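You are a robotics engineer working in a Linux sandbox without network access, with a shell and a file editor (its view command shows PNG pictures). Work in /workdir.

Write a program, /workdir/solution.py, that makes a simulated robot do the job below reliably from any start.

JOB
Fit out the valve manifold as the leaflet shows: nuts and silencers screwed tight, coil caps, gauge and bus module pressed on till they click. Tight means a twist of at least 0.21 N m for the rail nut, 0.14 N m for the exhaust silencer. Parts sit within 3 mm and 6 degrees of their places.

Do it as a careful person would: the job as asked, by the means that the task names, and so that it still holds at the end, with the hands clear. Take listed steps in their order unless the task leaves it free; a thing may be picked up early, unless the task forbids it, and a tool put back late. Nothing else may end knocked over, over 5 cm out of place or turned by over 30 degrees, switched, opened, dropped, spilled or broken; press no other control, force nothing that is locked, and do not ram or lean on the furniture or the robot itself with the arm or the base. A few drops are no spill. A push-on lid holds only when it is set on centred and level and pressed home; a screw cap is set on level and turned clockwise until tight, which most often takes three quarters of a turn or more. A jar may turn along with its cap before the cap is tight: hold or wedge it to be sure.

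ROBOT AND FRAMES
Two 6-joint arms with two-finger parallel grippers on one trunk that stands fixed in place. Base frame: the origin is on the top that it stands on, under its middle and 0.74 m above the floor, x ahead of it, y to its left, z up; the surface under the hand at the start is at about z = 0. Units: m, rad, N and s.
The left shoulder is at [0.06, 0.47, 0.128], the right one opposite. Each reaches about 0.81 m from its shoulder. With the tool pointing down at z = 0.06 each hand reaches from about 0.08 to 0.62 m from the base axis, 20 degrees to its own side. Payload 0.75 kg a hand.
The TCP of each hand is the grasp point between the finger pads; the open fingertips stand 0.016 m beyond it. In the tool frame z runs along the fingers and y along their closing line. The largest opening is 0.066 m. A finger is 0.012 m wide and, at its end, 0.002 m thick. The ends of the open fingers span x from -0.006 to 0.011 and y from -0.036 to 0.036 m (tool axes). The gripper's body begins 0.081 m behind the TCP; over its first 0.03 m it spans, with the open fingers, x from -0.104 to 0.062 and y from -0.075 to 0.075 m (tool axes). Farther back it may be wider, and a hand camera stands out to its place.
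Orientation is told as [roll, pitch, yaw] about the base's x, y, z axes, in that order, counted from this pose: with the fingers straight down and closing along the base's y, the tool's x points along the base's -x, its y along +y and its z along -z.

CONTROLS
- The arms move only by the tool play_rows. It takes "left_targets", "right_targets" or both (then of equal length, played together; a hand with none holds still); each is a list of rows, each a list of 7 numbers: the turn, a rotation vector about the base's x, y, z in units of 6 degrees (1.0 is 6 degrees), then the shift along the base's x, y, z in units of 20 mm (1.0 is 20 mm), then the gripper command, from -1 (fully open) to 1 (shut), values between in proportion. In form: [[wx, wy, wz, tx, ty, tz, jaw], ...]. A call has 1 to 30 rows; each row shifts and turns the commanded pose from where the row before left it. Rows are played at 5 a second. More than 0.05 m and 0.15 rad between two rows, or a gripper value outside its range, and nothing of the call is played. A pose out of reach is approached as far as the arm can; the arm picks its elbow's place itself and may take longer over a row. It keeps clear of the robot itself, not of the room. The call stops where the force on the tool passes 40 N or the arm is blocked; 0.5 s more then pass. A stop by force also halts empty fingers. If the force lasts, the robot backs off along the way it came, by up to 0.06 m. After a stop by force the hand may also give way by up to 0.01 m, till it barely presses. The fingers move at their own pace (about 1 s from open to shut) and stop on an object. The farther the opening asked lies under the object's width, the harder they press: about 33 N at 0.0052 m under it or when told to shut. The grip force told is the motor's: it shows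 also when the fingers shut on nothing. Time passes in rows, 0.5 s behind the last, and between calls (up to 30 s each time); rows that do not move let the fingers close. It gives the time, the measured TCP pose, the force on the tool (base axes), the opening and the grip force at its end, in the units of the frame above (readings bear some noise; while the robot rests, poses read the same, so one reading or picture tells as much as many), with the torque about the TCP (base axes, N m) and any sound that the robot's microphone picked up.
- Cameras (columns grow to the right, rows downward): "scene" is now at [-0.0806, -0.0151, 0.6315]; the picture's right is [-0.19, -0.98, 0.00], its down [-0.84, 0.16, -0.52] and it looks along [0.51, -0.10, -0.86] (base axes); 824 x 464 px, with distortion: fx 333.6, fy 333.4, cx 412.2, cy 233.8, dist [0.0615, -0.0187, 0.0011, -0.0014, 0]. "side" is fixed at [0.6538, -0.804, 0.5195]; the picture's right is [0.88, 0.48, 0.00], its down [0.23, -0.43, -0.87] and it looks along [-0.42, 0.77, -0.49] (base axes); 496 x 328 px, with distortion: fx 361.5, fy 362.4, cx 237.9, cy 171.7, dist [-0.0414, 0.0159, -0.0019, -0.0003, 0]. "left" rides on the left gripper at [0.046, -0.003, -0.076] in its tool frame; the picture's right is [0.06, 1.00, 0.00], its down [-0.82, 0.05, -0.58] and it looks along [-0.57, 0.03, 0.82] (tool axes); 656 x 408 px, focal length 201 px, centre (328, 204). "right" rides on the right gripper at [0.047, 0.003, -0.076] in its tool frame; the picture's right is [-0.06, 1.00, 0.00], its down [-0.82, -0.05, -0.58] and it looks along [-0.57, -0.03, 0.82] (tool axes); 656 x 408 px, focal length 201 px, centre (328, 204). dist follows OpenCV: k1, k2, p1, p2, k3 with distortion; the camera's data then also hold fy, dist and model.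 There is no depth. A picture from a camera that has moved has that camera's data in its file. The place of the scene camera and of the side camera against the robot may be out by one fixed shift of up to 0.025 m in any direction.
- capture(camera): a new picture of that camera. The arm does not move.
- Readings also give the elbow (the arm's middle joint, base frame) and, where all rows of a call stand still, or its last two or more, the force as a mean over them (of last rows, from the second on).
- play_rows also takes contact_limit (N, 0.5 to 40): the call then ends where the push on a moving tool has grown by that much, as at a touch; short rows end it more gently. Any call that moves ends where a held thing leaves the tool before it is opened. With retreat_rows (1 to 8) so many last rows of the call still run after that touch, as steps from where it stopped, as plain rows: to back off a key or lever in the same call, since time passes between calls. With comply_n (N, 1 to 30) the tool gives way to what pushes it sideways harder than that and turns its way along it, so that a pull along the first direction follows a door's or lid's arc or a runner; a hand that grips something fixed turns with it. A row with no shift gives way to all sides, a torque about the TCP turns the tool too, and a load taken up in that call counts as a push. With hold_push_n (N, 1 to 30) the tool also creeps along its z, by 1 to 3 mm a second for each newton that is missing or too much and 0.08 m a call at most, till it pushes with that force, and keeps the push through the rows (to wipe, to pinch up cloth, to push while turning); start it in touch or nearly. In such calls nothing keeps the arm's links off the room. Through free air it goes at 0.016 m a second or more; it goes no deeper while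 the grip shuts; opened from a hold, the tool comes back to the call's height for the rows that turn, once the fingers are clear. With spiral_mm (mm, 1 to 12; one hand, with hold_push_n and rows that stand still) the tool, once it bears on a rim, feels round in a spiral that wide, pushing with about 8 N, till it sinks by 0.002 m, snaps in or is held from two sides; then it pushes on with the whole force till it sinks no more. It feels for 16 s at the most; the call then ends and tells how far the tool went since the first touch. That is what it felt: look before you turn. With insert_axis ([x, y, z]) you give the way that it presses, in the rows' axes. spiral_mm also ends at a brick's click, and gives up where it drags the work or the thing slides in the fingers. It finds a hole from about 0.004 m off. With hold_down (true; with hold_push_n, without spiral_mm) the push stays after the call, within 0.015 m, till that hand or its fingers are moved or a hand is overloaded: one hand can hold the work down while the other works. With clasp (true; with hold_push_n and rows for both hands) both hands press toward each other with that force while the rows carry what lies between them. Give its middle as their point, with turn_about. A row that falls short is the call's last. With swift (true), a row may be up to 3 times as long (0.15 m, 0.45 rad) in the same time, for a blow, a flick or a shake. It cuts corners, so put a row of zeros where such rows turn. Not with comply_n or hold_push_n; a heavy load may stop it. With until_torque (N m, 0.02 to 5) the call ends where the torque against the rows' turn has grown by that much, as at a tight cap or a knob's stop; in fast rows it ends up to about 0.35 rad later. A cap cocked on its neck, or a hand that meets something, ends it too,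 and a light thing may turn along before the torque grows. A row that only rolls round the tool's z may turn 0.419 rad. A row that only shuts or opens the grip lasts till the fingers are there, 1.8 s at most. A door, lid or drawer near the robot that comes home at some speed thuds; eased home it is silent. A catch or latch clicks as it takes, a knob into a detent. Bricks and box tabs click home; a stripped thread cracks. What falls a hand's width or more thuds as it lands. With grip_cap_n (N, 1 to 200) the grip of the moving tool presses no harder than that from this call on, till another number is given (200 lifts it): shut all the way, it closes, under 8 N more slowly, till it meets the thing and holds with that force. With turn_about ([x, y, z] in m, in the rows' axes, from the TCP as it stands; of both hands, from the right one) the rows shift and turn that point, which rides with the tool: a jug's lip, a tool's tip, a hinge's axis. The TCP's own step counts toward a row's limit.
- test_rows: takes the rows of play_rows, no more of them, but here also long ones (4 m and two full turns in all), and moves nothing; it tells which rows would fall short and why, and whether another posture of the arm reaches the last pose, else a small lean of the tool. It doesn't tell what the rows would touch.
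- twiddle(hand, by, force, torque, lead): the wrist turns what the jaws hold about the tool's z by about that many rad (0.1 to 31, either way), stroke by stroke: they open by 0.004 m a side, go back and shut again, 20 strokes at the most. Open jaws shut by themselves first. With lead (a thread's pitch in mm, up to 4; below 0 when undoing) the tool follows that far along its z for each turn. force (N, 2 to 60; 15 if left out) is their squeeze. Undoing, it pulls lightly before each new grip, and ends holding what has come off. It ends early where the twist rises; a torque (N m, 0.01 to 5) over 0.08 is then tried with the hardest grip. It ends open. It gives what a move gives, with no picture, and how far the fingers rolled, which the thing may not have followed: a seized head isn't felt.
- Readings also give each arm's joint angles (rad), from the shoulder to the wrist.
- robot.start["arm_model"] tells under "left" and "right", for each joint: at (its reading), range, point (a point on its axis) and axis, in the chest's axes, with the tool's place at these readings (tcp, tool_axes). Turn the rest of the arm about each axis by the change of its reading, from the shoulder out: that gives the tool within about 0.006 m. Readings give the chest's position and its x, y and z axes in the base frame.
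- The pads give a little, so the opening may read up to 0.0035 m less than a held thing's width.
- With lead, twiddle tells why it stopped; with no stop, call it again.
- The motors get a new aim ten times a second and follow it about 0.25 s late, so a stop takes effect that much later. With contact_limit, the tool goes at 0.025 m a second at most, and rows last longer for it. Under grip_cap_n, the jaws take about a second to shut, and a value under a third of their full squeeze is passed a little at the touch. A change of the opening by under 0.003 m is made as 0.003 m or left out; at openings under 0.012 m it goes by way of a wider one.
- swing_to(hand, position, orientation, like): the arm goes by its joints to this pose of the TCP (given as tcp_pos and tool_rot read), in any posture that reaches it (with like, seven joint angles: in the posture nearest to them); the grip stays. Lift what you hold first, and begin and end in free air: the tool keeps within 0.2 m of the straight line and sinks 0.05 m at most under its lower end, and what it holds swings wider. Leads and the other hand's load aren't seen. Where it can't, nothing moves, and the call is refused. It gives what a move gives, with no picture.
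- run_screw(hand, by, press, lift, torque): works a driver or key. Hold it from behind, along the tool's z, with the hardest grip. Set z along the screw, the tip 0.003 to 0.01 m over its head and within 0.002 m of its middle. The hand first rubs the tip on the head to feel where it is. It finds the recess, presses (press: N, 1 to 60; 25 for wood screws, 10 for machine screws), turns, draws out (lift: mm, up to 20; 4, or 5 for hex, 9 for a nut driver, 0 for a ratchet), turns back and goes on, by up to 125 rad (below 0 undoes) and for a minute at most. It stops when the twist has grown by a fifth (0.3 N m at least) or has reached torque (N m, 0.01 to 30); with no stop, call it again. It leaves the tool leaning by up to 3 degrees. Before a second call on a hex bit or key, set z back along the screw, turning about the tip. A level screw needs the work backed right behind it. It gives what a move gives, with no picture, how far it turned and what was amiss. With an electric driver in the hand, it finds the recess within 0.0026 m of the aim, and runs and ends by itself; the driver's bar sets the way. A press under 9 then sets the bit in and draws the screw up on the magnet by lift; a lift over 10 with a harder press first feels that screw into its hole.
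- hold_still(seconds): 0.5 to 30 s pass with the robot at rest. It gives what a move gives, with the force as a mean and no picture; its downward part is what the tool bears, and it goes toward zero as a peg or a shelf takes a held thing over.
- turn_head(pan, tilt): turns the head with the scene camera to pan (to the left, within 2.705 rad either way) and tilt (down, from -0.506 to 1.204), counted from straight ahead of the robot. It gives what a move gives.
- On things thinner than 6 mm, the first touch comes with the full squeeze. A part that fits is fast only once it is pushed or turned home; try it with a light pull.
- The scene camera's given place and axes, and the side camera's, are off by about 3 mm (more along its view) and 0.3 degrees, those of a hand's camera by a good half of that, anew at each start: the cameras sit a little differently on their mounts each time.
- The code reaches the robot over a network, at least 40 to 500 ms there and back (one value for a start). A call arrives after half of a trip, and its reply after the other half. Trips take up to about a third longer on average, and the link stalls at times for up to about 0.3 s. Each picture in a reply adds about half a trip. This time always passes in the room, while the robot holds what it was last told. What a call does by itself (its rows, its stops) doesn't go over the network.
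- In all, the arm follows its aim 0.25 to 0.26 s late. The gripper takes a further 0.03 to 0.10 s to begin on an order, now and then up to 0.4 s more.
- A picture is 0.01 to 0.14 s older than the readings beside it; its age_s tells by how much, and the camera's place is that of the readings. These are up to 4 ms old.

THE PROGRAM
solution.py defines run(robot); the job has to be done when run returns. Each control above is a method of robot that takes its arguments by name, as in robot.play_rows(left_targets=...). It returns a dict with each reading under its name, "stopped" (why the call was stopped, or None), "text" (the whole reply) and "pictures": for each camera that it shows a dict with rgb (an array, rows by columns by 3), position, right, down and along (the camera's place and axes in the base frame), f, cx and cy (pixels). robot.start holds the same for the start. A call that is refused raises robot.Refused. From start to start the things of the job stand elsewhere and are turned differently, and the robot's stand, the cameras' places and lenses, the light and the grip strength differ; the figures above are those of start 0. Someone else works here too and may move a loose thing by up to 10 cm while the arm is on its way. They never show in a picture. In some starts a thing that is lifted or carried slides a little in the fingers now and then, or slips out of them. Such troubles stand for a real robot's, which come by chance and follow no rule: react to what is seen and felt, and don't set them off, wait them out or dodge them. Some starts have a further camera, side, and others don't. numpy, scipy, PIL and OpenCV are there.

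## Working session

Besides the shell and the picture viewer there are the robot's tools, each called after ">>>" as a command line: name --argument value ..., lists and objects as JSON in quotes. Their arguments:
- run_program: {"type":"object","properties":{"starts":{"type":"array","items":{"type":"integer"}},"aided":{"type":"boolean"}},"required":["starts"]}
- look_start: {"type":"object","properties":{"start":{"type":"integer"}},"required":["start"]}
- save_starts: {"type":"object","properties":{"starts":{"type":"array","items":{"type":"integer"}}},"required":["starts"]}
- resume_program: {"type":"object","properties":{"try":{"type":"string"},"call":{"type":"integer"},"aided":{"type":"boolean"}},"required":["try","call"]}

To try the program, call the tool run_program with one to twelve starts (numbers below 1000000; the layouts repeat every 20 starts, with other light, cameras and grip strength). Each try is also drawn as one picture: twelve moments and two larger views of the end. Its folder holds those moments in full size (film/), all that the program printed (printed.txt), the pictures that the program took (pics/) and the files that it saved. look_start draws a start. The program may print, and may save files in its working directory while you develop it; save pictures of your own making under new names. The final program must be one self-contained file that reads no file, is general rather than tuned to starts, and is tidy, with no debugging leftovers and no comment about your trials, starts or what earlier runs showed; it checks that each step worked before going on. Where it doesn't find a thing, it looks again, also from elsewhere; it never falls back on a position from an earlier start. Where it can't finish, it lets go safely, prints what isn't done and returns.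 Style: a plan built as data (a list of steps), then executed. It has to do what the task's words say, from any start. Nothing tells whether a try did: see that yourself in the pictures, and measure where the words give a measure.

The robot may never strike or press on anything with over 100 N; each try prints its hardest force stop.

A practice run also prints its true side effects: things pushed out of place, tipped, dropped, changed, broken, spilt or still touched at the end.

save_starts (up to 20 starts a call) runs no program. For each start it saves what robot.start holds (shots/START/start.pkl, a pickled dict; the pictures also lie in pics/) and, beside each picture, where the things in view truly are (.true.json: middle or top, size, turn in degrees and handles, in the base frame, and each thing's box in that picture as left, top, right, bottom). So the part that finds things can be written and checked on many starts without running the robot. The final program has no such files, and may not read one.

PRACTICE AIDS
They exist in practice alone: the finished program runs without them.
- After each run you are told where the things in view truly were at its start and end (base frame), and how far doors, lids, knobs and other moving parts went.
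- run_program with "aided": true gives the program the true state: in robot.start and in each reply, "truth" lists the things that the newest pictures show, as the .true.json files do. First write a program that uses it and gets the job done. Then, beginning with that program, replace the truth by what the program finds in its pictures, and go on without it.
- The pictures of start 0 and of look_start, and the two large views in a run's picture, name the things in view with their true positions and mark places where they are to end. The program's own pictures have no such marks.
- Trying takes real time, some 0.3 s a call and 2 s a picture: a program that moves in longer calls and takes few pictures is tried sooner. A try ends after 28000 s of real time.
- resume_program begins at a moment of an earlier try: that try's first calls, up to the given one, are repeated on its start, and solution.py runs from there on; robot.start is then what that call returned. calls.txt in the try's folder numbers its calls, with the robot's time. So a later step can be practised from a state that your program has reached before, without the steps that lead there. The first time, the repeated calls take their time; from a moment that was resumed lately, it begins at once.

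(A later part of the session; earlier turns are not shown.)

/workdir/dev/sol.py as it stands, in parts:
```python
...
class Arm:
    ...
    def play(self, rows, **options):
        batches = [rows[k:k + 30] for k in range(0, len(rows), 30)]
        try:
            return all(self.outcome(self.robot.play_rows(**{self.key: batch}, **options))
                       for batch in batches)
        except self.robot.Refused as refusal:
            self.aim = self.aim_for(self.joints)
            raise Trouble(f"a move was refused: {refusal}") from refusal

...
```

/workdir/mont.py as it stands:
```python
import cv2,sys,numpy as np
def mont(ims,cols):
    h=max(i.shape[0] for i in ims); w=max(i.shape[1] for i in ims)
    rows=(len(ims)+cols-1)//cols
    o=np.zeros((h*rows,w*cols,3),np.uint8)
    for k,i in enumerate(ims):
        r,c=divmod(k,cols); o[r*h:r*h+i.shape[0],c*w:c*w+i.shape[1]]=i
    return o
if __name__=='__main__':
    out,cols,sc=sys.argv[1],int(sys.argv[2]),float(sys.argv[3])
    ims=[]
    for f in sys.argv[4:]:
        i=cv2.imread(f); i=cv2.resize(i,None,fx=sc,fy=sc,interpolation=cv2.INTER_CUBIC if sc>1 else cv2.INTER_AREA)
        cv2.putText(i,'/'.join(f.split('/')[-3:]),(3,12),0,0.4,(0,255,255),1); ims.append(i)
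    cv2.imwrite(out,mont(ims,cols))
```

```bash
cd /workdir && sed -n 2040,2502p solution.py
```

```text
            yield self.survey_near(last, 0.23)
        for camera in sorted({"scene", "side"} & set(self.robot.start["pictures"])):
            yield self.survey_all(camera)
        for part in bench.loose():
            if part.kind.colour in lookalikes(kind.colour) and part.seen_from > bench.CLOSE:
                yield self.survey_near(part.middle)
        grid = np.mgrid[-0.48:0.49:0.16, -0.18:0.19:0.18, 0:1].reshape(3, -1).T
        for target in sorted(apply(bench.manifold, grid), key=lambda point: norm(point - last)):
            yield self.survey_near(target, 0.23)

    def search(self, kind):
        """Looks about till all parts of a kind are known; those that turn up are seen from near."""
        bench, known = self.bench, list(self.bench.parts)
        for _ in self.surveys(kind) if bench.missing(kind) else ():
            for part in bench.loose(kind):
                if part not in known and part.seen_from > bench.CLOSE:
                    self.survey_near(part.middle)
            if not bench.missing(kind):
                return

    def choose(self, seat):
        """The loose part that is best taken to a seat, and the first grasp of it."""
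        bench = self.bench
        self.search(seat.kind)

        def effort(planner):
            grasp, middle = planner.grasp(planner.part.pose, [seat]), planner.part.middle
            on_deck = gap_to(middle[None], bench.placed()[:1]) < 0.03 and middle[2] > DECK * MM
            return not on_deck, grasp.cost if grasp else np.inf

        planners = [Planner(bench, part) for part in bench.loose(seat.kind)]
        for planner in sorted(planners, key=effort):
            grasp = planner.first_move(seat)
            if grasp:
                return planner.part, grasp
        for part in bench.loose(seat.kind):
            bench.forget(part)
        raise Trouble(f"no {seat.kind.name} was found that can be gripped")

    def approach(self, part, grasp):
        """Brings a hand over a part and has a close look; gives the grasp as it then has to be."""
        bench, name = self.bench, part.kind.name
        for looks in range(5):
            arm = grasp.arm
            over = arm.hover(grasp.pick)
            miss = twist_between(arm.tool, over)
            if looks and norm(miss[3:]) < 0.015 and norm(miss[:3]) < 0.3:
                return grasp
            self.travel(arm, over)
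            arm.set_jaw(max(grasp.pick_opening, 0.05))
            part.seen_from, before = 1.0, part.middle
            bench.survey(bench.look(arm), within=0.22)
            if part in bench.parts and part.seen_from > bench.CLOSE:
                self.survey_near(part.middle)
            if part not in bench.parts:
                raise Trouble(f"the {name} is not where it was")
            if looks > 1 and norm(part.middle - before) < 0.01:
                return replace(grasp, pick=shift(*part.middle - before) @ grasp.pick)
            grasp = Planner(bench, part).grasp(part.pose, [grasp.seat])
            if grasp is None:
                raise Trouble(f"the {name} can't be gripped as planned")
        raise Trouble(f"the {name} can't be made out")

    def pick(self, part, grasp):
        """Picks a part up; gives the grasp that was used."""
        grasp = self.approach(part, grasp)
        arm, over = grasp.arm, grasp.arm.tool
        arm.set_jaw(grasp.pick_opening)
        arm.settle(raised(grasp.pick, min(0.026, over[2, 3] - grasp.pick[2, 3])), 1.5 * MM)
        if not arm.settle(grasp.pick, 0.9 * MM):
            arm.settle(grasp.pick, 1.6 * MM, tries=2)
        miss = apply(inverse(arm.tool), part.middle) - apply(grasp.hold, part.kind.shape.middle)
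        if norm((arm.tool - grasp.pick)[:3, 3]) < 4 * MM:
            arm.set_jaw(0)
            if abs(arm.opening + 1.5 * MM - grasp.width) < 5 * MM:
                arm.load, arm.hold = part, shift(*miss * [1, 0, 1]) @ grasp.hold
                return grasp
            arm.set_jaw(grasp.pick_opening)
        arm.move(over)
        part.missed_from += (grasp.pick,)
        self.bench.upset.add(part.kind)
        if part.kind is RAIL:
            self.bench.forget(part)
        raise Trouble(f"the fingers missed the {part.kind.name}")

    def level_rail(self, arm):
        """Lifts the rail's lower end, since the rail jams on a stud if it goes up aslant."""
        low, high = sorted(apply(arm.tool @ arm.hold, RAIL_ENDS), key=lambda end: end[2])
        if high[2] - low[2] > 8 * MM:
            turn = rot_between(unit(low - high), unit((low - high) * [1, 1, 0]))
            arm.move(nudge(np.r_[rotvec(turn), 0, 0, 0], high) @ arm.tool, 4 * MM)

    def sight_rail(self, arm):
        """Has the other hand look at an end of the rail, which the holding hand sees badly."""
        T = arm.tool @ arm.hold
        end = max(RAIL_ENDS, key=lambda end: norm(apply(T, end) - arm.shoulder))
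        picture = self.view(apply(T, 1.2 * end)) or self.view(apply(T, 1.5 * end))
        if picture:
            score, seen = lengthwise(picture, T, self.bench.placed() + arm.body(), 24)
            if score > 0.6:
                arm.hold = inverse(arm.tool) @ seen
        self.make_room(arm)

    def lower(self, arm, seat):
        """Brings the load over a seat and lowers it till it rests on something."""
        bench, shape = self.bench, seat.kind.shape
        foot = shape.corners[shape.corners[:, 2] < MM]

        def at(height):
            return raised(bench.goal(seat), height) @ inverse(arm.hold)

        def look():
            picture = bench.look(arm)
            if seat.dial:
                arm.hold = inverse(arm.tool) @ by_needle(picture, arm.tool @ arm.hold)
            blocked = hand_gap(at(0), arm.opening, bench.obstacles()) < -3 * MM
            if blocked or arm.strain(at(seat.entry)) > 1.5:
                raise Trouble(f"the {seat.kind.name} has shifted too far in the fingers")

        def miss():
            return apply(arm.tool @ arm.hold, foot) - apply(bench.goal(seat), foot)

        if seat.kind is RAIL:
            self.level_rail(arm)
        self.travel(arm, arm.eased(at(seat.entry + 18 * MM)))
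        for height in (12, 7):
            look()
            self.travel(arm, at(seat.entry + height * MM))
        look()
        if seat.kind is RAIL and seat.entry:
            self.sight_rail(arm)
        for height in np.geomspace(4, 1.2, 6 if seat.entry else 1):
            arm.move(at(seat.entry + height * MM))
            if norm(miss()[:, :2], axis=1).max() < 0.4 * MM + shape.radius / 400:
                break
        count = 2 + int((seat.entry - seat.rest) / (3 * MM))
        for height in np.linspace(seat.entry - MM, seat.rest - 2 * MM, count):
            moved = arm.move(at(height), free=False)
            if not moved or miss()[:, 2].mean() > height + 3 * MM:
                break

    def is_in(self, arm, seat):
        """Looks whether the load has gone into a seat."""
        self.bench.look(arm, touching=True)
        return self.bench.sits(seat, arm.tool @ arm.hold)

    def insert(self, arm, seat):
        """Puts the load into a seat, feeling round for the way in if it catches on the rim."""
        clicks = arm.clicks
        for width in (0, 3, 4, 0, 6, 8):
            self.lower(arm, seat)
            if not seat.entry or arm.clicks > clicks or self.is_in(arm, seat):
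                return
            if width:
                arm.play([arm.row()] * 2, hold_push_n=6, spiral_mm=width, insert_axis=[0, 0, -1])
                if arm.clicks > clicks or self.is_in(arm, seat):
                    return
            arm.relax()
        raise Trouble(f"the {seat.kind.name} does not go into {seat.name}")

    def withdraw(self, arm, opening):
        """Opens the fingers and lifts them clear."""
        arm.load = None
        arm.relax()
        arm.set_jaw(opening)
        near = raised(arm.tool, 0.02)
        arm.follow(straight(arm.tool, near, 0.01) + straight(near, arm.eased(raised(near, 0.025))))

    def let_go(self, arm, opening):
        """Leaves the load where it is and looks how it has come to rest."""
        part, part.pose = arm.load, arm.tool @ arm.hold
        part.moves += 1
        self.withdraw(arm, opening)
        picture = self.bench.look(arm)
        if not self.bench.locate(picture, part):
            self.bench.upset.add(part.kind)
            self.bench.check(picture, part)

    def recover(self):
        """Frees both hands after some trouble."""
        for arm in self.arms:
            if arm.dropped:
                arm.dropped.pose = arm.tool @ arm.hold
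                self.bench.forget(arm.dropped)
                self.bench.upset.add(arm.dropped.kind)
                arm.dropped = None
                arm.relax()
                arm.move(arm.eased(raised(arm.tool, 0.04)))
            elif arm.load:
                seat, opening = Planner(self.bench, arm.load).spare_seat(arm)
                self.insert(arm, seat)
                self.let_go(arm, opening)


# ------------------------------------------------------------------------------------- fitting

@dataclass
class Thread:
    """A thread's pitch, the twist that makes it tight, and how high its part may then stand."""
    pitch: float
    tight: float
    proud: float


class Fitter(Handler):
    """Carries out the steps of the plan; each raises Trouble unless it is seen or felt to work."""

    PUSHES = (6, 12, 17, 22, 26, 30)
    STROKE = 4.7
    WRIST_FRICTION = 0.08
    THREADS = {NUT: Thread(1.25 * MM, 0.21, 3 * MM), SILENCER: Thread(1.0 * MM, 0.14, 1.5 * MM)}

    def __init__(self, robot):
        super().__init__(robot)
        self.fitted, self.clicks_before, self.tried = {}, {}, set()

    @property
    def clicks(self):
        return sum(arm.clicks for arm in self.arms)

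    def confirm(self, seat, part):
        """Notes that a part sits in a seat, if it does."""
        part.fitted = part in self.bench.parts and self.bench.sits(seat, part.pose)
        self.fitted[seat] = part
        if not part.fitted:
            del self.fitted[seat]
            raise Trouble(f"the {seat.kind.name} does not sit right on {seat.name}")

    def look_into(self, seat):
        """Looks whether an earlier try has left a part in a seat after all.

        One with a dial counts as loose till it has clicked, since it may have to be turned.
        """
        bench, known = self.bench, self.bench.parts
        part = Part(seat.kind, raised(bench.goal(seat), seat.rest), bench.CLOSE)
        picture = self.view(part.middle)
        bench.parts = [other for other in known if other.kind is not seat.kind
                       or norm(other.middle - part.middle) > 0.02] + [part]
        seen = picture and bench.locate(picture, part, leeway(1, 1))
        if not (seen and bench.sits(seat, part.pose)):
            bench.parts = known
        elif not seat.dial or self.clicked(seat):
            self.confirm(seat, part)
        self.tried.remove(seat)

    def set_on(self, seat):
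        """Fetches a part and puts it in its seat, with a push if it is one that clicks."""
        if seat in self.tried:
            self.look_into(seat)
        for _ in range(6):
            if seat in self.fitted:
                return
            part, grasp = self.choose(seat)
            grasp = self.pick(part, grasp)
            arm, arrived = grasp.arm, grasp.seat.name == seat.name
            if grasp.seat.name.startswith(seat.name):
                self.tried.add(seat)
            clicks = self.clicks
            self.insert(arm, grasp.seat)
            arrived |= seat.dial and self.clicks > clicks
            if arrived and seat in self.clicks_before and self.push(arm, seat):
                part.pose = self.bench.goal(grasp.seat)
                self.withdraw(arm, grasp.drop_opening)
            else:
                self.let_go(arm, grasp.drop_opening)
            if arrived:
                self.confirm(seat, part)
        raise Trouble(f"the {seat.kind.name} can't be turned the right way")

    def clicked(self, seat):
        return self.clicks > self.clicks_before[seat]

    def push(self, arm, seat):
        """Pushes down, harder and harder; tells whether the part in a seat clicks."""
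        T = raised(arm.tool, -1.5 * MM)
        for force in self.PUSHES:
            if self.clicked(seat) or not arm.follow([T], free=False, push=force):
                break
        return self.clicked(seat)

    def upright_over(self, seat, height):
        """The arm that best reaches a seat from straight above, and its tool's pose there."""
        T = raised(self.bench.goal(seat), height) @ pose(rot_z(90 * DEG) @ DOWNWARD)
        return min(self.arms, key=lambda arm: norm(T[:3, 3] - arm.shoulder)), T

    def press_on(self, seat):
        """Puts a part on and presses it till it clicks, if need be with the shut fingertips."""
        self.clicks_before.setdefault(seat, self.clicks)
        if seat not in self.fitted:
            self.set_on(seat)
        if self.clicked(seat):
            return
        top = 1 - cast([(seat.kind.shape, np.eye(4))], UP, -UP[None])[0][0] + FINGERTIP
        arm, T = self.upright_over(seat, top)
        T = arm.eased(T, FINGERTIP)
        self.travel(arm, arm.eased(raised(T, 0.03)))
        arm.set_jaw(0)
        self.bench.look(arm)
        for height in (12, 7, 4):
            arm.move(raised(T, height * MM))
        arm.move(raised(T, -MM), free=False)
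        self.push(arm, seat)
        self.withdraw(arm, 0)
        if not self.clicked(seat):
            self.inspect(seat)
            raise Trouble(f"the {seat.kind.name} does not click")

    def height_on(self, seat, arm):
        """Looks how far a screwed part still is from the end of its thread."""
        part = self.fitted[seat]
        if not self.bench.locate(self.bench.look(arm), part, leeway(0, (0.2, 0.2, 2))):
            self.withdraw(arm, arm.jaw)
            self.inspect(seat)
            raise Trouble(f"the {seat.kind.name} can't be made out")
        return part.pose[2, 3] - self.bench.goal(seat)[2, 3]

    def strokes(self, seat):
        """Grips a screwed part for one stroke after another; yields arm, opening and height."""
        (*_, level), _, width, _ = seat.kind.grips[0]
        part, opening = self.fitted[seat], (width + 10) * MM
        height = part.pose[2, 3] - self.bench.goal(seat)[2, 3]
        part.pose = raised(self.bench.goal(seat), height)
        arm, _ = self.upright_over(seat, 0)

        def gripping():
            T = self.upright_over(seat, height + (level + 8) * MM)[1]
            return T @ pose(rot_z(-self.STROKE / 2 - arm.joints_for(T)[5]))

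        self.travel(arm, arm.eased(raised(gripping(), 0.035)))
        arm.set_jaw(opening)
        height = self.height_on(seat, arm)
        arm.settle(raised(gripping(), 0.026), 1.5 * MM)
        arm.move(raised(gripping(), 2 * MM), 0.01)
        for _ in range(16):
            height = self.height_on(seat, arm)
            arm.settle(gripping(), 0.6 * MM)
            arm.set_jaw(0)
            starting = height > seat.rest - MM
            arm.follow([raised(arm.tool, -0.5 * MM)], free=False, push=3 if starting else 0)
            yield arm, opening, height
            arm.relax()
            arm.set_jaw(opening)
            arm.roll(-self.STROKE / 2 - arm.joints[5])
        self.withdraw(arm, opening)
        raise Trouble(f"the {seat.kind.name} does not get tight")

    def run_down(self, seat):
        """Screws a nut down to just short of the rail, which it would lever up if it bore alone.

        The turns made tell the way left more finely than the picture, which only bounds it.
        """
        part, lead = self.fitted[seat], self.THREADS[seat.kind].pitch / (2 * np.pi)
        for arm, opening, height in self.strokes(seat):
            reckoned = seat.rest - 1.3 * MM - lead * part.turned
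            turn = min(np.clip(reckoned, height - 2.3 * MM, height - MM) / lead, self.STROKE)
            part.turned += turn
            bears = turn < 0.5 or not arm.roll(turn, until_torque=0.15) and height < 2 * MM
            if bears or turn < self.STROKE:
                self.withdraw(arm, opening)
                return

    def tighten(self, seat):
        """Screws a part down till it has twice withstood the twist that makes it tight."""
        thread, stiff = self.THREADS[seat.kind], 0
        for arm, opening, height in self.strokes(seat):
            if not stiff:
                turn, step = (self.STROKE, 0.4) if height > 1.4 * thread.pitch else (3.5, 0.12)
                if arm.roll(turn, step, until_torque=0.15):
                    continue
            stiff = stiff + 1 if self.withstands(arm, thread.tight) else 0
            if stiff >= 2 and height < thread.proud:
                self.withdraw(arm, opening)
                return

    def withstands(self, arm, torque):
        """Turns on little by little; tells whether the twist gets over a torque and stays there."""
        twists = [0, 0]
        for _ in range(8):
            arm.roll(0.07)
            twists.append(arm.twist - self.WRIST_FRICTION)
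            if np.mean(twists[-3:]) > torque:
                return True
        return False

    def inspect(self, *seats):
        """Looks whether the parts still sit in their seats."""
        bench, picture = self.bench, None
        for seat in sorted(seats, key=lambda seat: seat.place[0, 3]):
            part = self.fitted[seat]
            if (picture is None or norm(part.middle - picture.pose[:3, 3]) > 0.2
                    or exposure(picture, seat.kind.shape, part.pose, bench.placed(but=part)) < 0.7):
                picture = self.view(part.middle)
            if picture and not bench.locate(picture, part, leeway(0.6, 1.2)):
                bench.check(picture, part)
            self.confirm(seat, part)


# ------------------------------------------------------------------------------------ the plan

def seat_for(kind, name, at, level, entry, rest=0):
    place = shift(*np.r_[at, DECK + level] * MM)
    return Seat(name, kind, place, entry * MM, rest * MM, dial=kind is GAUGE)


LINE_UP = (BLUE_VALVE, GREEN_VALVE, BLUE_VALVE, PLATE, GREEN_VALVE, BLUE_VALVE)
STATION_SEATS = [seat_for(kind, f"station {k + 1}", STATIONS[k], 0, 7)
                 for k, kind in enumerate(LINE_UP)]
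RAIL_SEAT = seat_for(RAIL, "the studs", np.mean(STUDS, axis=0), 34, 24)
NUT_SEATS = [seat_for(NUT, f"stud {k + 1}", at, 46, 12, 8.3) for k, at in enumerate(STUDS)]
SILENCER_SEATS = [seat_for(SILENCER, f"exhaust {k + 1}", at, -9, 9, 3.7)
                  for k, at in enumerate(PORTS[1:])]
PRESSED_SEATS = [seat_for(BUS_MODULE, "the connector", np.add(CONNECTOR, (-0.5, -0.2)), 0, 10, 5),
                 seat_for(GAUGE, "the gauge port", PORTS[0], -8, 8.5, 1),
                 *(seat_for(CAP, f"coil {k + 1}", (x, y + 15), 30, 8.7, 1.7)
                   for k, (x, y) in enumerate(STATIONS) if LINE_UP[k] is not PLATE)]

# Each step is an action followed by the seats that it concerns.
PLAN = [
    (Fitter.get_bearings,),
    *((Fitter.set_on, seat) for seat in STATION_SEATS),
    (Fitter.inspect, *STATION_SEATS),
    (Fitter.set_on, RAIL_SEAT),
    (Fitter.set_on, NUT_SEATS[0]),
    (Fitter.run_down, NUT_SEATS[0]),
    (Fitter.set_on, NUT_SEATS[1]),
    (Fitter.tighten, NUT_SEATS[1]),
    (Fitter.tighten, NUT_SEATS[0]),
    *((action, seat) for seat in SILENCER_SEATS for action in (Fitter.set_on, Fitter.tighten)),
    *((Fitter.press_on, seat) for seat in PRESSED_SEATS),
]
TRIES = 10


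def describe(step):
    action, *seats = step
    return " ".join([action.__name__.replace("_", " "),
                     ", ".join(f"{seat.kind.name} ({seat.name})" for seat in seats)]).strip()


def attempt(fitter, action, *seats):
    """Frees the hands if need be and carries out an action; tells whether it worked."""
    try:
        fitter.recover()
        action(fitter, *seats)
        return True
    except (Trouble, fitter.robot.Refused) as trouble:
        print(f"{describe((action, *seats[:1]))}: {trouble}")
        return False


def run(robot):
    fitter, done, tries = Fitter(robot), [], Counter()
    while len(done) < len(PLAN):
        step = next(step for step in PLAN if step not in done)
        tries[step] += 1
        if tries[step] > TRIES:
            break
        if attempt(fitter, *step):
            done.append(step)
        done = [step for step in done if all(seat in fitter.fitted for seat in step[1:])]
    any(attempt(fitter, Fitter.stand_clear) for _ in range(3))
    undone = [describe(step) for step in PLAN if step not in done]
    print("Not done: " + "; ".join(undone) if undone else "The manifold is fitted out.")
```

View /workdir/v/b.png

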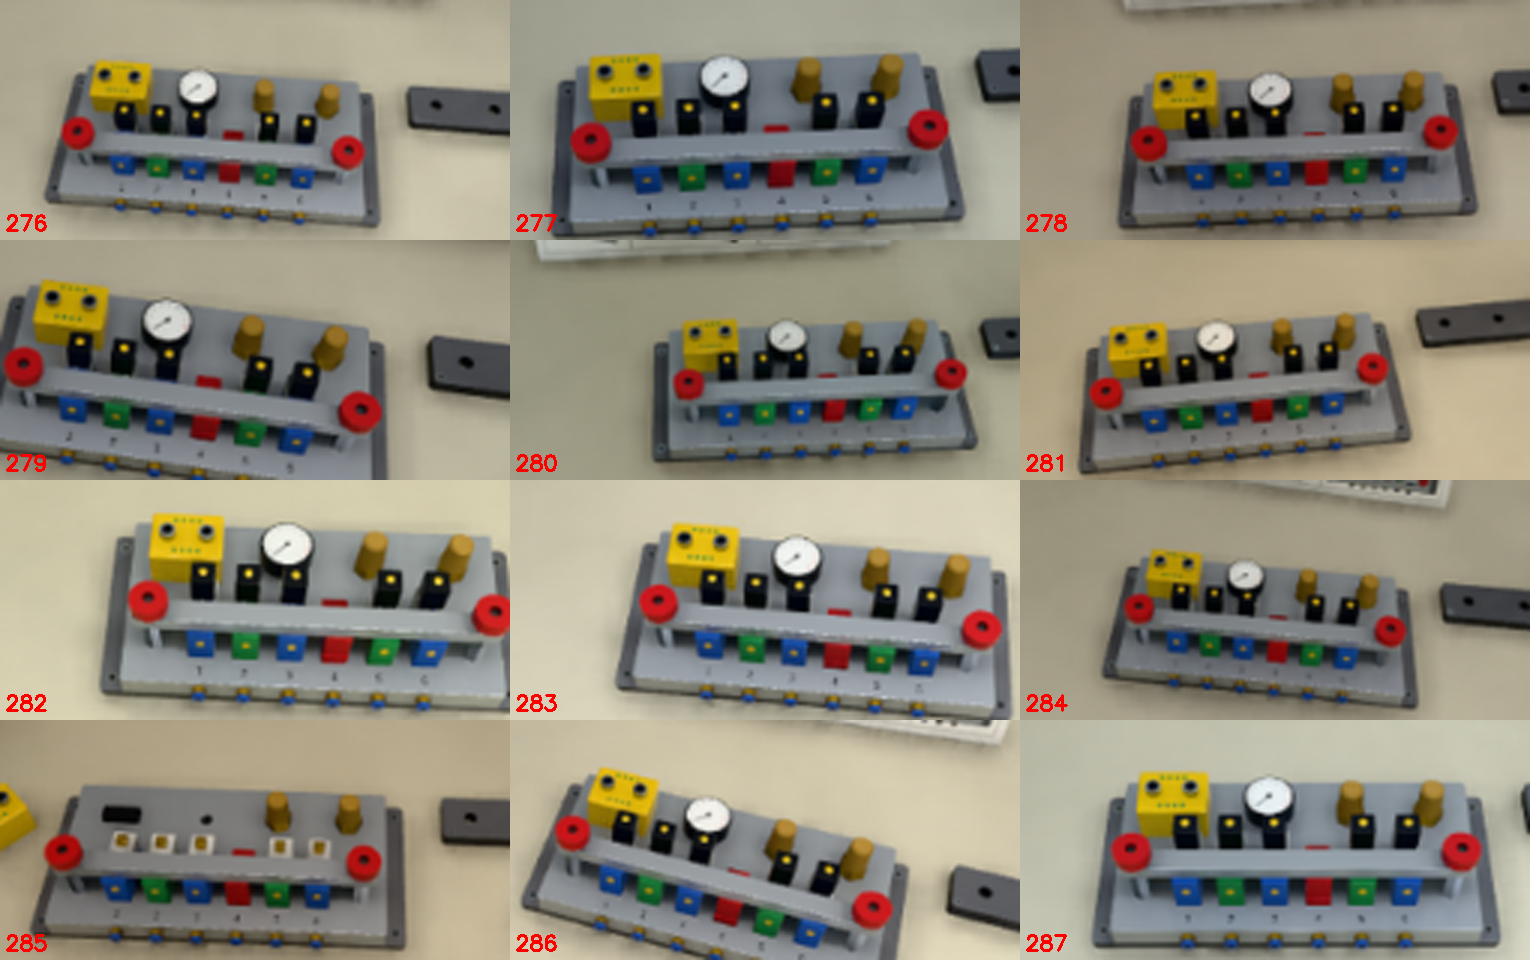

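```bash
cd /workdir && sed -n '700,1129p' runs/037_start285/calls.txt | awk '{printf "%s | ", $0} END {print ""}' | sed 's/play_rows/p/g; s/capture/C/g' | head -c 9000; ls runs/037_start285/pics | grep png | tail -90 | tr '\n' ' '; ls runs/037_start285/film
```

```text
700 863.9 s p | 701 864.8 s p | 702 865.8 s p | 703 866.7 s swing_to | 704 867.8 s p | 705 870.4 s p | 706 870.6 s C | 707 871.7 s swing_to | 708 872.6 s swing_to | 709 873.6 s swing_to | 710 874.7 s p | 711 875.8 s p | 712 876.8 s p | 713 877.7 s p | 714 878.6 s p | 715 879.6 s p | 716 880.5 s p | 717 881.5 s p | 718 882.5 s p | 719 883.4 s p | 720 884.4 s swing_to | 721 885.5 s p | 722 886.8 s p | 723 887.9 s swing_to | 724 891.3 s p | 725 892.2 s swing_to | 726 895.8 s p | 727 896.8 s swing_to | 728 897.9 s p | 729 898.1 s C | 730 899.5 s p | 731 900.4 s p | 732 901.4 s swing_to | 733 902.5 s p | 734 903.5 s swing_to | 735 904.8 s p | 736 908.8 s p | 737 909.7 s swing_to | 738 910.0 s C | 739 911.1 s swing_to | 740 911.4 s C | 741 912.6 s swing_to | 742 912.8 s C | 743 913.9 s swing_to | 744 914.9 s swing_to | 745 916.0 s p | 746 917.1 s p | 747 918.2 s p | 748 918.5 s C | 749 919.6 s swing_to | 750 921.1 s p | 751 922.4 s p | 752 923.4 s swing_to | 753 923.6 s C | 754 929.0 s p | 755 930.1 s swing_to | 756 930.3 s C | 757 931.4 s p | 758 932.4 s swing_to | 759 933.5 s p | 760 934.5 s swing_to | 761 934.7 s C | 762 936.0 s p | 763 937.1 s p | 764 940.2 s p | 765 941.2 s swing_to | 766 942.7 s p | 767 946.0 s p | 768 946.2 s C | 769 947.3 s swing_to | 770 948.2 s swing_to | 771 949.2 s swing_to | 772 950.3 s p | 773 951.4 s p | 774 954.5 s p | 775 955.5 s swing_to | 776 956.6 s p | 777 959.7 s p | 778 960.0 s C | 779 961.5 s p | 780 962.6 s p | 781 965.7 s p | 782 966.7 s swing_to | 783 967.8 s p | 784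 971.0 s p | 785 971.2 s C | 786 972.5 s swing_to | 787 973.7 s p | 788 974.8 s p | 789 978.4 s p | 790 979.4 s swing_to | 791 980.5 s p | 792 983.7 s p | 793 983.9 s C | 794 985.3 s swing_to | 795 986.5 s p | 796 987.6 s p | 797 991.3 s p | 798 992.3 s swing_to | 799 993.8 s p | 800 997.0 s p | 801 997.2 s C | 802 998.6 s swing_to | 803 999.7 s p | 804 1000.8 s p | 805 1003.4 s p | 806 1004.3 s p | 807 1005.2 s p | 808 1006.2 s swing_to | 809 1007.7 s p | 810 1009.6 s p | 811 1009.9 s C | 812 1011.0 s swing_to | 813 1012.0 s swing_to | 814 1012.9 s swing_to | 815 1014.0 s p | 816 1015.2 s p | 817 1016.1 s p | 818 1017.0 s p | 819 1018.0 s swing_to | 820 1019.1 s p | 821 1020.0 s p | 822 1020.2 s C | 823 1021.4 s swing_to | 824 1022.5 s p | 825 1023.7 s p | 826 1024.6 s p | 827 1025.5 s p | 828 1026.5 s swing_to | 829 1028.0 s p | 830 1029.2 s p | 831 1029.4 s C | 832 1030.6 s swing_to | 833 1031.7 s p | 834 1032.8 s p | 835 1033.9 s p | 836 1035.0 s p | 837 1035.9 s swing_to | 838 1037.5 s p | 839 1038.5 s p | 840 1038.8 s C | 841 1040.1 s swing_to | 842 1041.3 s p | 843 1042.4 s p | 844 1043.3 s p | 845 1044.2 s p | 846 1045.2 s swing_to | 847 1046.7 s p | 848 1047.7 s p | 849 1047.9 s C | 850 1049.0 s swing_to | 851 1050.0 s swing_to | 852 1050.9 s swing_to | 853 1052.0 s p | 854 1053.2 s p | 855 1054.1 s p | 856 1055.1 s p | 857 1056.0 s swing_to | 858 1057.1 s p | 859 1058.1 s p | 860 1058.3 s C | 861 1059.5 s swing_to | 862 1060.7 s p | 863 1061.8 s p | 864 1062.8 s p | 865 1063.9 s p | 866 1064.9 s p | 867 1065.8 s swing_to | 868 1066.9 s p | 869 1067.8 s p | 870 1068.1 s C | 871 1069.5 s swing_to | 872 1070.6 s p | 873 1071.7 s p | 874 1072.8 s p | 875 1073.8 s p | 876 1074.7 s p | 877 1075.6 s p | 878 1076.5 s p | 879 1077.6 s p | 880 1078.6 s p | 881 1079.5 s p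 | 882 1080.4 s swing_to | 883 1082.6 s p | 884 1083.7 s p | 885 1083.9 s C | 886 1085.0 s p | 887 1086.0 s swing_to | 888 1087.0 s swing_to | 889 1087.9 s swing_to | 890 1089.0 s p | 891 1090.2 s p | 892 1091.8 s p | 893 1092.9 s p | 894 1093.8 s p | 895 1094.7 s p | 896 1095.6 s p | 897 1096.6 s p | 898 1097.5 s p | 899 1098.5 s p | 900 1099.4 s p | 901 1100.4 s swing_to | 902 1102.1 s p | 903 1103.6 s p | 904 1103.8 s C | 905 1105.0 s p | 906 1105.9 s swing_to | 907 1107.3 s p | 908 1108.4 s p | 909 1109.5 s p | 910 1110.4 s p | 911 1111.3 s p | 912 1112.4 s p | 913 1113.3 s p | 914 1114.2 s p | 915 1115.2 s p | 916 1116.1 s p | 917 1117.0 s p | 918 1117.9 s swing_to | 919 1119.2 s p | 920 1120.4 s p | 921 1120.6 s C | 922 1121.7 s p | 923 1122.7 s swing_to | 924 1123.6 s swing_to | 925 1124.7 s p | 926 1125.8 s p | 927 1127.4 s p | 928 1128.4 s p | 929 1129.3 s p | 930 1130.2 s p | 931 1131.2 s p | 932 1132.1 s p | 933 1133.0 s p | 934 1134.0 s p | 935 1134.9 s p | 936 1135.8 s swing_to | 937 1137.2 s p | 938 1138.7 s p | 939 1139.7 s swing_to | 940 1141.0 s p | 941 1142.0 s swing_to | 942 1143.0 s swing_to | 943 1143.3 s C | 944 1144.4 s p | 945 1145.3 s swing_to | 946 1146.5 s p | 947 1147.4 s swing_to | 948 1147.7 s C | 949 1148.8 s swing_to | 950 1150.2 s p | 951 1151.1 s swing_to | 952 1152.3 s p | 953 1153.4 s swing_to | 954 1155.8 s p | 955 1156.0 s C | 956 1157.2 s swing_to | 957 1157.4 s C | 958 1164.1 s p | 959 1165.0 s swing_to | 960 1168.9 s p | 961 1169.9 s swing_to | 962 1171.1 s p | 963 1171.3 s C | 964 1172.6 s p | 965 1173.5 s p | 966 1174.5 s swing_to | 967 1175.6 s p | 968 1176.6 s swing_to | 969 1177.7 s p | 970 1179.3 s p | 971 1180.3 s swing_to | 972 1180.5 s C | 973 1182.4 s swing_to | 974 1183.4 s swing_to | 975 1184.3 s p | 976 1185.3 s swing_to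 | 977 1186.3 s p | 978 1187.3 s swing_to | 979 1189.0 s p | 980 1189.3 s C | 981 1193.0 s p | 982 1194.0 s swing_to | 983 1200.4 s p | 984 1201.3 s swing_to | 985 1202.7 s p | 986 1202.9 s C | 987 1204.0 s swing_to | 988 1205.1 s p | 989 1206.1 s swing_to | 990 1206.3 s C | 991 1208.0 s swing_to | 992 1209.3 s p | 993 1210.3 s swing_to | 994 1211.5 s p | 995 1212.6 s swing_to | 996 1214.8 s p | 997 1215.0 s C | 998 1216.5 s p | 999 1217.5 s swing_to | 1000 1218.7 s p | 1001 1218.9 s C | 1002 1222.2 s p | 1003 1223.2 s swing_to | 1004 1223.4 s C | 1005 1224.9 s p | 1006 1225.8 s p | 1007 1226.8 s swing_to | 1008 1227.9 s p | 1009 1228.9 s swing_to | 1010 1230.2 s p | 1011 1231.8 s p | 1012 1232.8 s swing_to | 1013 1233.1 s C | 1014 1234.7 s swing_to | 1015 1235.0 s C | 1016 1236.5 s swing_to | 1017 1236.8 s C | 1018 1238.3 s swing_to | 1019 1239.2 s swing_to | 1020 1240.2 s swing_to | 1021 1241.1 s swing_to | 1022 1242.0 s swing_to | 1023 1243.0 s swing_to | 1024 1244.1 s p | 1025 1245.2 s p | 1026 1246.3 s p | 1027 1246.5 s C | 1028 1248.1 s swing_to | 1029 1249.4 s swing_to | 1030 1250.3 s swing_to | 1031 1252.3 s p | 1032 1253.4 s swing_to | 1033 1254.3 s p | 1034 1255.4 s swing_to | 1035 1256.6 s p | 1036 1257.6 s swing_to | 1037 1260.2 s p | 1038 1260.4 s C | 1039 1261.6 s p | 1040 1262.6 s swing_to | 1041 1262.8 s C | 1042 1270.2 s p | 1043 1271.3 s swing_to | 1044 1272.4 s p | 1045 1272.6 s C | 1046 1276.3 s p | 1047 1277.3 s swing_to | 1048 1277.6 s C | 1049 1279.3 s p | 1050 1280.2 s swing_to | 1051 1280.4 s C | 1052 1281.8 s p | 1053 1282.8 s p | 1054 1283.7 s swing_to | 1055 1284.8 s p | 1056 1285.8 s swing_to | 1057 1287.1 s p | 1058 1288.7 s p | 1059 1289.6 s swing_to | 1060 1289.9 s C | 1061 1291.6 s swing_to | 1062 1291.8 s C | 1063 1293.3 s swing_to | 1064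 1293.5 s C | 1065 1295.0 s swing_to | 1066 1296.0 s swing_to | 1067 1296.9 s swing_to | 1068 1297.8 s swing_to | 1069 1298.7 s swing_to | 1070 1299.7 s swing_to | 1071 1301.0 s p | 1072 1301.2 s C | 1073 1302.7 s swing_to | 1074 1304.0 s swing_to | 1075 1305.0 s swing_to | 1076 1306.9 s p | 1077 1307.8 s swing_to | 1078 1308.7 s p | 1079 1309.7 s swing_to | 1080 1311.0 s p | 1081 1312.1 s swing_to | 1082 1314.6 s p | 1083 1314.9 s C | 1084 1316.0 s p | 1085 1317.0 s swing_to | 1086 1317.4 s C | 1087 1321.0 s p | 1088 1322.0 s swing_to | 1089 1323.1 s p | 1090 1323.3 s C | 1091 1324.8 s p | 1092 1325.7 s p | 1093 1326.6 s swing_to | 1094 1327.8 s p | 1095 1328.7 s swing_to | 1096 1330.1 s p | 1097 1331.7 s p | 1098 1332.6 s swing_to | 1099 1332.8 s C | 1100 1334.5 s swing_to | 1101 1334.7 s C | 1102 1337.3 s p | 1103 1338.3 s swing_to | 1104 1339.2 s p | 1105 1340.2 s swing_to | 1106 1341.6 s p | 1107 1342.8 s swing_to | 1108 1345.5 s p | 1109 1345.8 s C | 1110 1346.9 s p | 1111 1347.9 s swing_to | 1112 1348.1 s C | 1113 1352.9 s p | 1114 1353.9 s swing_to | 1115 1355.0 s p | 1116 1355.2 s C | 1117 1356.9 s p | 1118 1357.8 s p | 1119 1358.8 s swing_to | 1120 1359.9 s p | 1121 1360.9 s swing_to | 1122 1362.2 s p | 1123 1364.0 s p | 1124 1365.0 s swing_to | 1125 1366.0 s swing_to | 1126 1366.9 s p | 1127 1367.9 s swing_to | 1128 1371.5 s p | 1129 1372.4 s swing_to | 
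316_left.png 318_left.png 327_left.png 333_left.png 337_left.png 340_left.png 344_left.png 355_left.png 357_left.png 359_left.png 363_right.png 370_left.png 373_left.png 375_left.png 377_left.png 381_right.png 398_left.png 403_left.png 407_left.png 417_left.png 419_left.png 421_left.png 427_left.png 432_left.png 435_left.png 440_left.png 447_left.png 455_left.png 463_left.png 471_left.png 478_left.png 485_left.png 494_left.png 505_left.png 515_left.png 517_left.png 519_left.png 527_left.png 532_left.png 539_right.png 543_right.png 551_right.png 560_right.png 567_right.png 575_right.png 582_right.png 590_right.png 598_right.png 606_right.png 617_right.png 632_left.png 636_left.png 650_left.png 667_left.png 677_left.png 679_left.png 682_left.png 691_left.png 696_left.png 699_left.png 703_left.png 712_left.png 721_left.png 729_left.png 738_left.png 747_left.png 760_left.png 784_right.png 793_right.png 795_right.png 797_right.png 803_right.png 808_right.png 811_right.png 816_right.png 824_right.png 834_right.png 841_right.png 849_right.png 858_right.png 868_right.png 879_right.png 888_right.png 897_right.png 907_right.png 918_right.png 928_right.png 943_right.png 963_right.png 980_right.png 00_0s.png
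01_47s.png
02_89s.png
03_128s.png
04_208s.png
05_326s.png
06_499s.png
07_648s.png
08_799s.png
09_940s.png
10_1157s.png
11_1373s.png
```

```bash
cd /workdir && ls runs/037_start285/pics | grep png | sort -n | tail -70 | tr '\n' ' '; echo; grep -c capture runs/037_start285/calls.txt; grep capture runs/037_start285/calls.txt | tail -70 | awk '{printf "%s ", $1}'; echo; cat crop.py; cat runs/037_start285/pics/980_right.json; ls dev | tr '\n' ' '
```

```text
667_left.png 677_left.png 679_left.png 682_left.png 691_left.png 696_left.png 699_left.png 703_left.png 712_left.png 721_left.png 729_left.png 738_left.png 747_left.png 760_left.png 784_right.png 793_right.png 795_right.png 797_right.png 803_right.png 808_right.png 811_right.png 816_right.png 824_right.png 834_right.png 841_right.png 849_right.png 858_right.png 868_right.png 879_right.png 888_right.png 897_right.png 907_right.png 918_right.png 928_right.png 943_right.png 963_right.png 980_right.png 1002_right.png 1007_right.png 1014_right.png 1016_right.png 1023_left.png 1032_left.png 1040_left.png 1046_right.png 1050_right.png 1057_right.png 1062_right.png 1065_right.png 1074_right.png 1076_right.png 1078_right.png 1088_right.png 1099_right.png 1102_right.png 1106_right.png 1109_right.png 1112_right.png 1122_right.png 1124_right.png 1126_right.png 1134_right.png 1145_right.png 1148_right.png 1152_right.png 1161_right.png 1163_right.png 1171_right.png 1174_right.png 1179_right.png 
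167
616 626 628 630 639 644 647 651 660 668 676 685 693 706 729 738 740 742 748 753 756 761 768 778 785 793 801 811 822 831 840 849 860 870 885 904 921 943 948 955 957 963 972 980 986 990 997 1001 1004 1013 1015 1017 1027 1038 1041 1045 1048 1051 1060 1062 1064 1072 1083 1086 1090 1099 1101 1109 1112 1116 
import cv2,sys,numpy as np
from mont import mont
# usage: out cols scale rot(0/1) file:x0,y0,x1,y1 ...
out,cols,sc,rot=sys.argv[1],int(sys.argv[2]),float(sys.argv[3]),int(sys.argv[4])
ims=[];box=None
for a in sys.argv[5:]:
    if ':' in a: f,b=a.split(':'); box=list(map(int,b.split(',')))
    else: f=a
    i=cv2.imread(f)[box[1]:box[3],box[0]:box[2]]
    i=cv2.resize(i,None,fx=sc,fy=sc,interpolation=cv2.INTER_CUBIC)
    if rot: i=i[::-1,::-1].copy()
    cv2.putText(i,f.split('/')[-1],(3,12),0,0.4,(255,0,255),1); ims.append(i)
cv2.imwrite(out,mont(ims,cols))
{"position": [0.4035, -0.015, 0.1254], "right": [0.1091, -0.994, 0.0023], "down": [-0.7493, -0.0808, 0.6573], "along": [-0.6532, -0.0733, -0.7536], "f": 200.7, "cx": 328.0, "cy": 204.0, "age_s": 0.037}ba.py cands.pkl crops.py drops.py e1.py e2.py e3.py e50.py e51.py e52.py e53.py e54.py e55.py ed.py ends.py ev1.py ev2.py ex0.py ex1.py ex2.py ex3.py ex4.py ex5.py ex6.py ex_body.py exlib.py f.sh g.sh geo.py inject.py inject_old.py kin.py lg.sh lint.py loads.pkl ml0.pkl ml1.pkl ml10.pkl ml11.pkl ml12.pkl ml13.pkl ml14.pkl ml15.pkl ml16.pkl ml17.pkl ml18.pkl ml19.pkl ml2.pkl ml3.pkl ml4.pkl ml5.pkl ml6.pkl ml7.pkl ml8.pkl ml9.pkl mv.py near.pkl nearR.pkl o1 o2 only_gauge.py pal.pkl pal.py peek.py pl.py rails.pkl railsR.pkl raw.py rp.py show.py smoke.py sol.py st.sh t1.pkl t1.py t10.py t100.py t101.py t102.py t103.py t104.py t105.py t106.py t107.py t108.py t109.py t11.py t110.py t111.py t112.py t113.py t12.py t13.py t14.py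 t15.py t16.py t17.py t18.py t19.py t2.py t20.py t21.py t22.py t23.py t24.py t25.py t26.py t27.py t28.py t29.py t3.pkl t3.py t30.py t31.py t32.py t33.py t34.py t35.py t36.py t37.py t38.py t39.py t4.py t40.py t41.py t42.py t43.py t44.py t45.py t46.py t47.py t48.py t49.py t5.py t50.py t51.py t52.py t53.py t54.py t55.py t56.py t57.py t58.py t59.py t6.py t60.py t61.py t62.py t63.py t64.py t65.py t66.py t67.py t68.py t69.py t7.py t70.py t71.py t8.py t80.py t81.py t82.py t83.py t9.py t90.py t91.py t92.py t93.py t94.py t95.py t96.py t97.py t98.py t99.py tones.pkl tr.sh trace.py vt.py x13.py x14.py 
```

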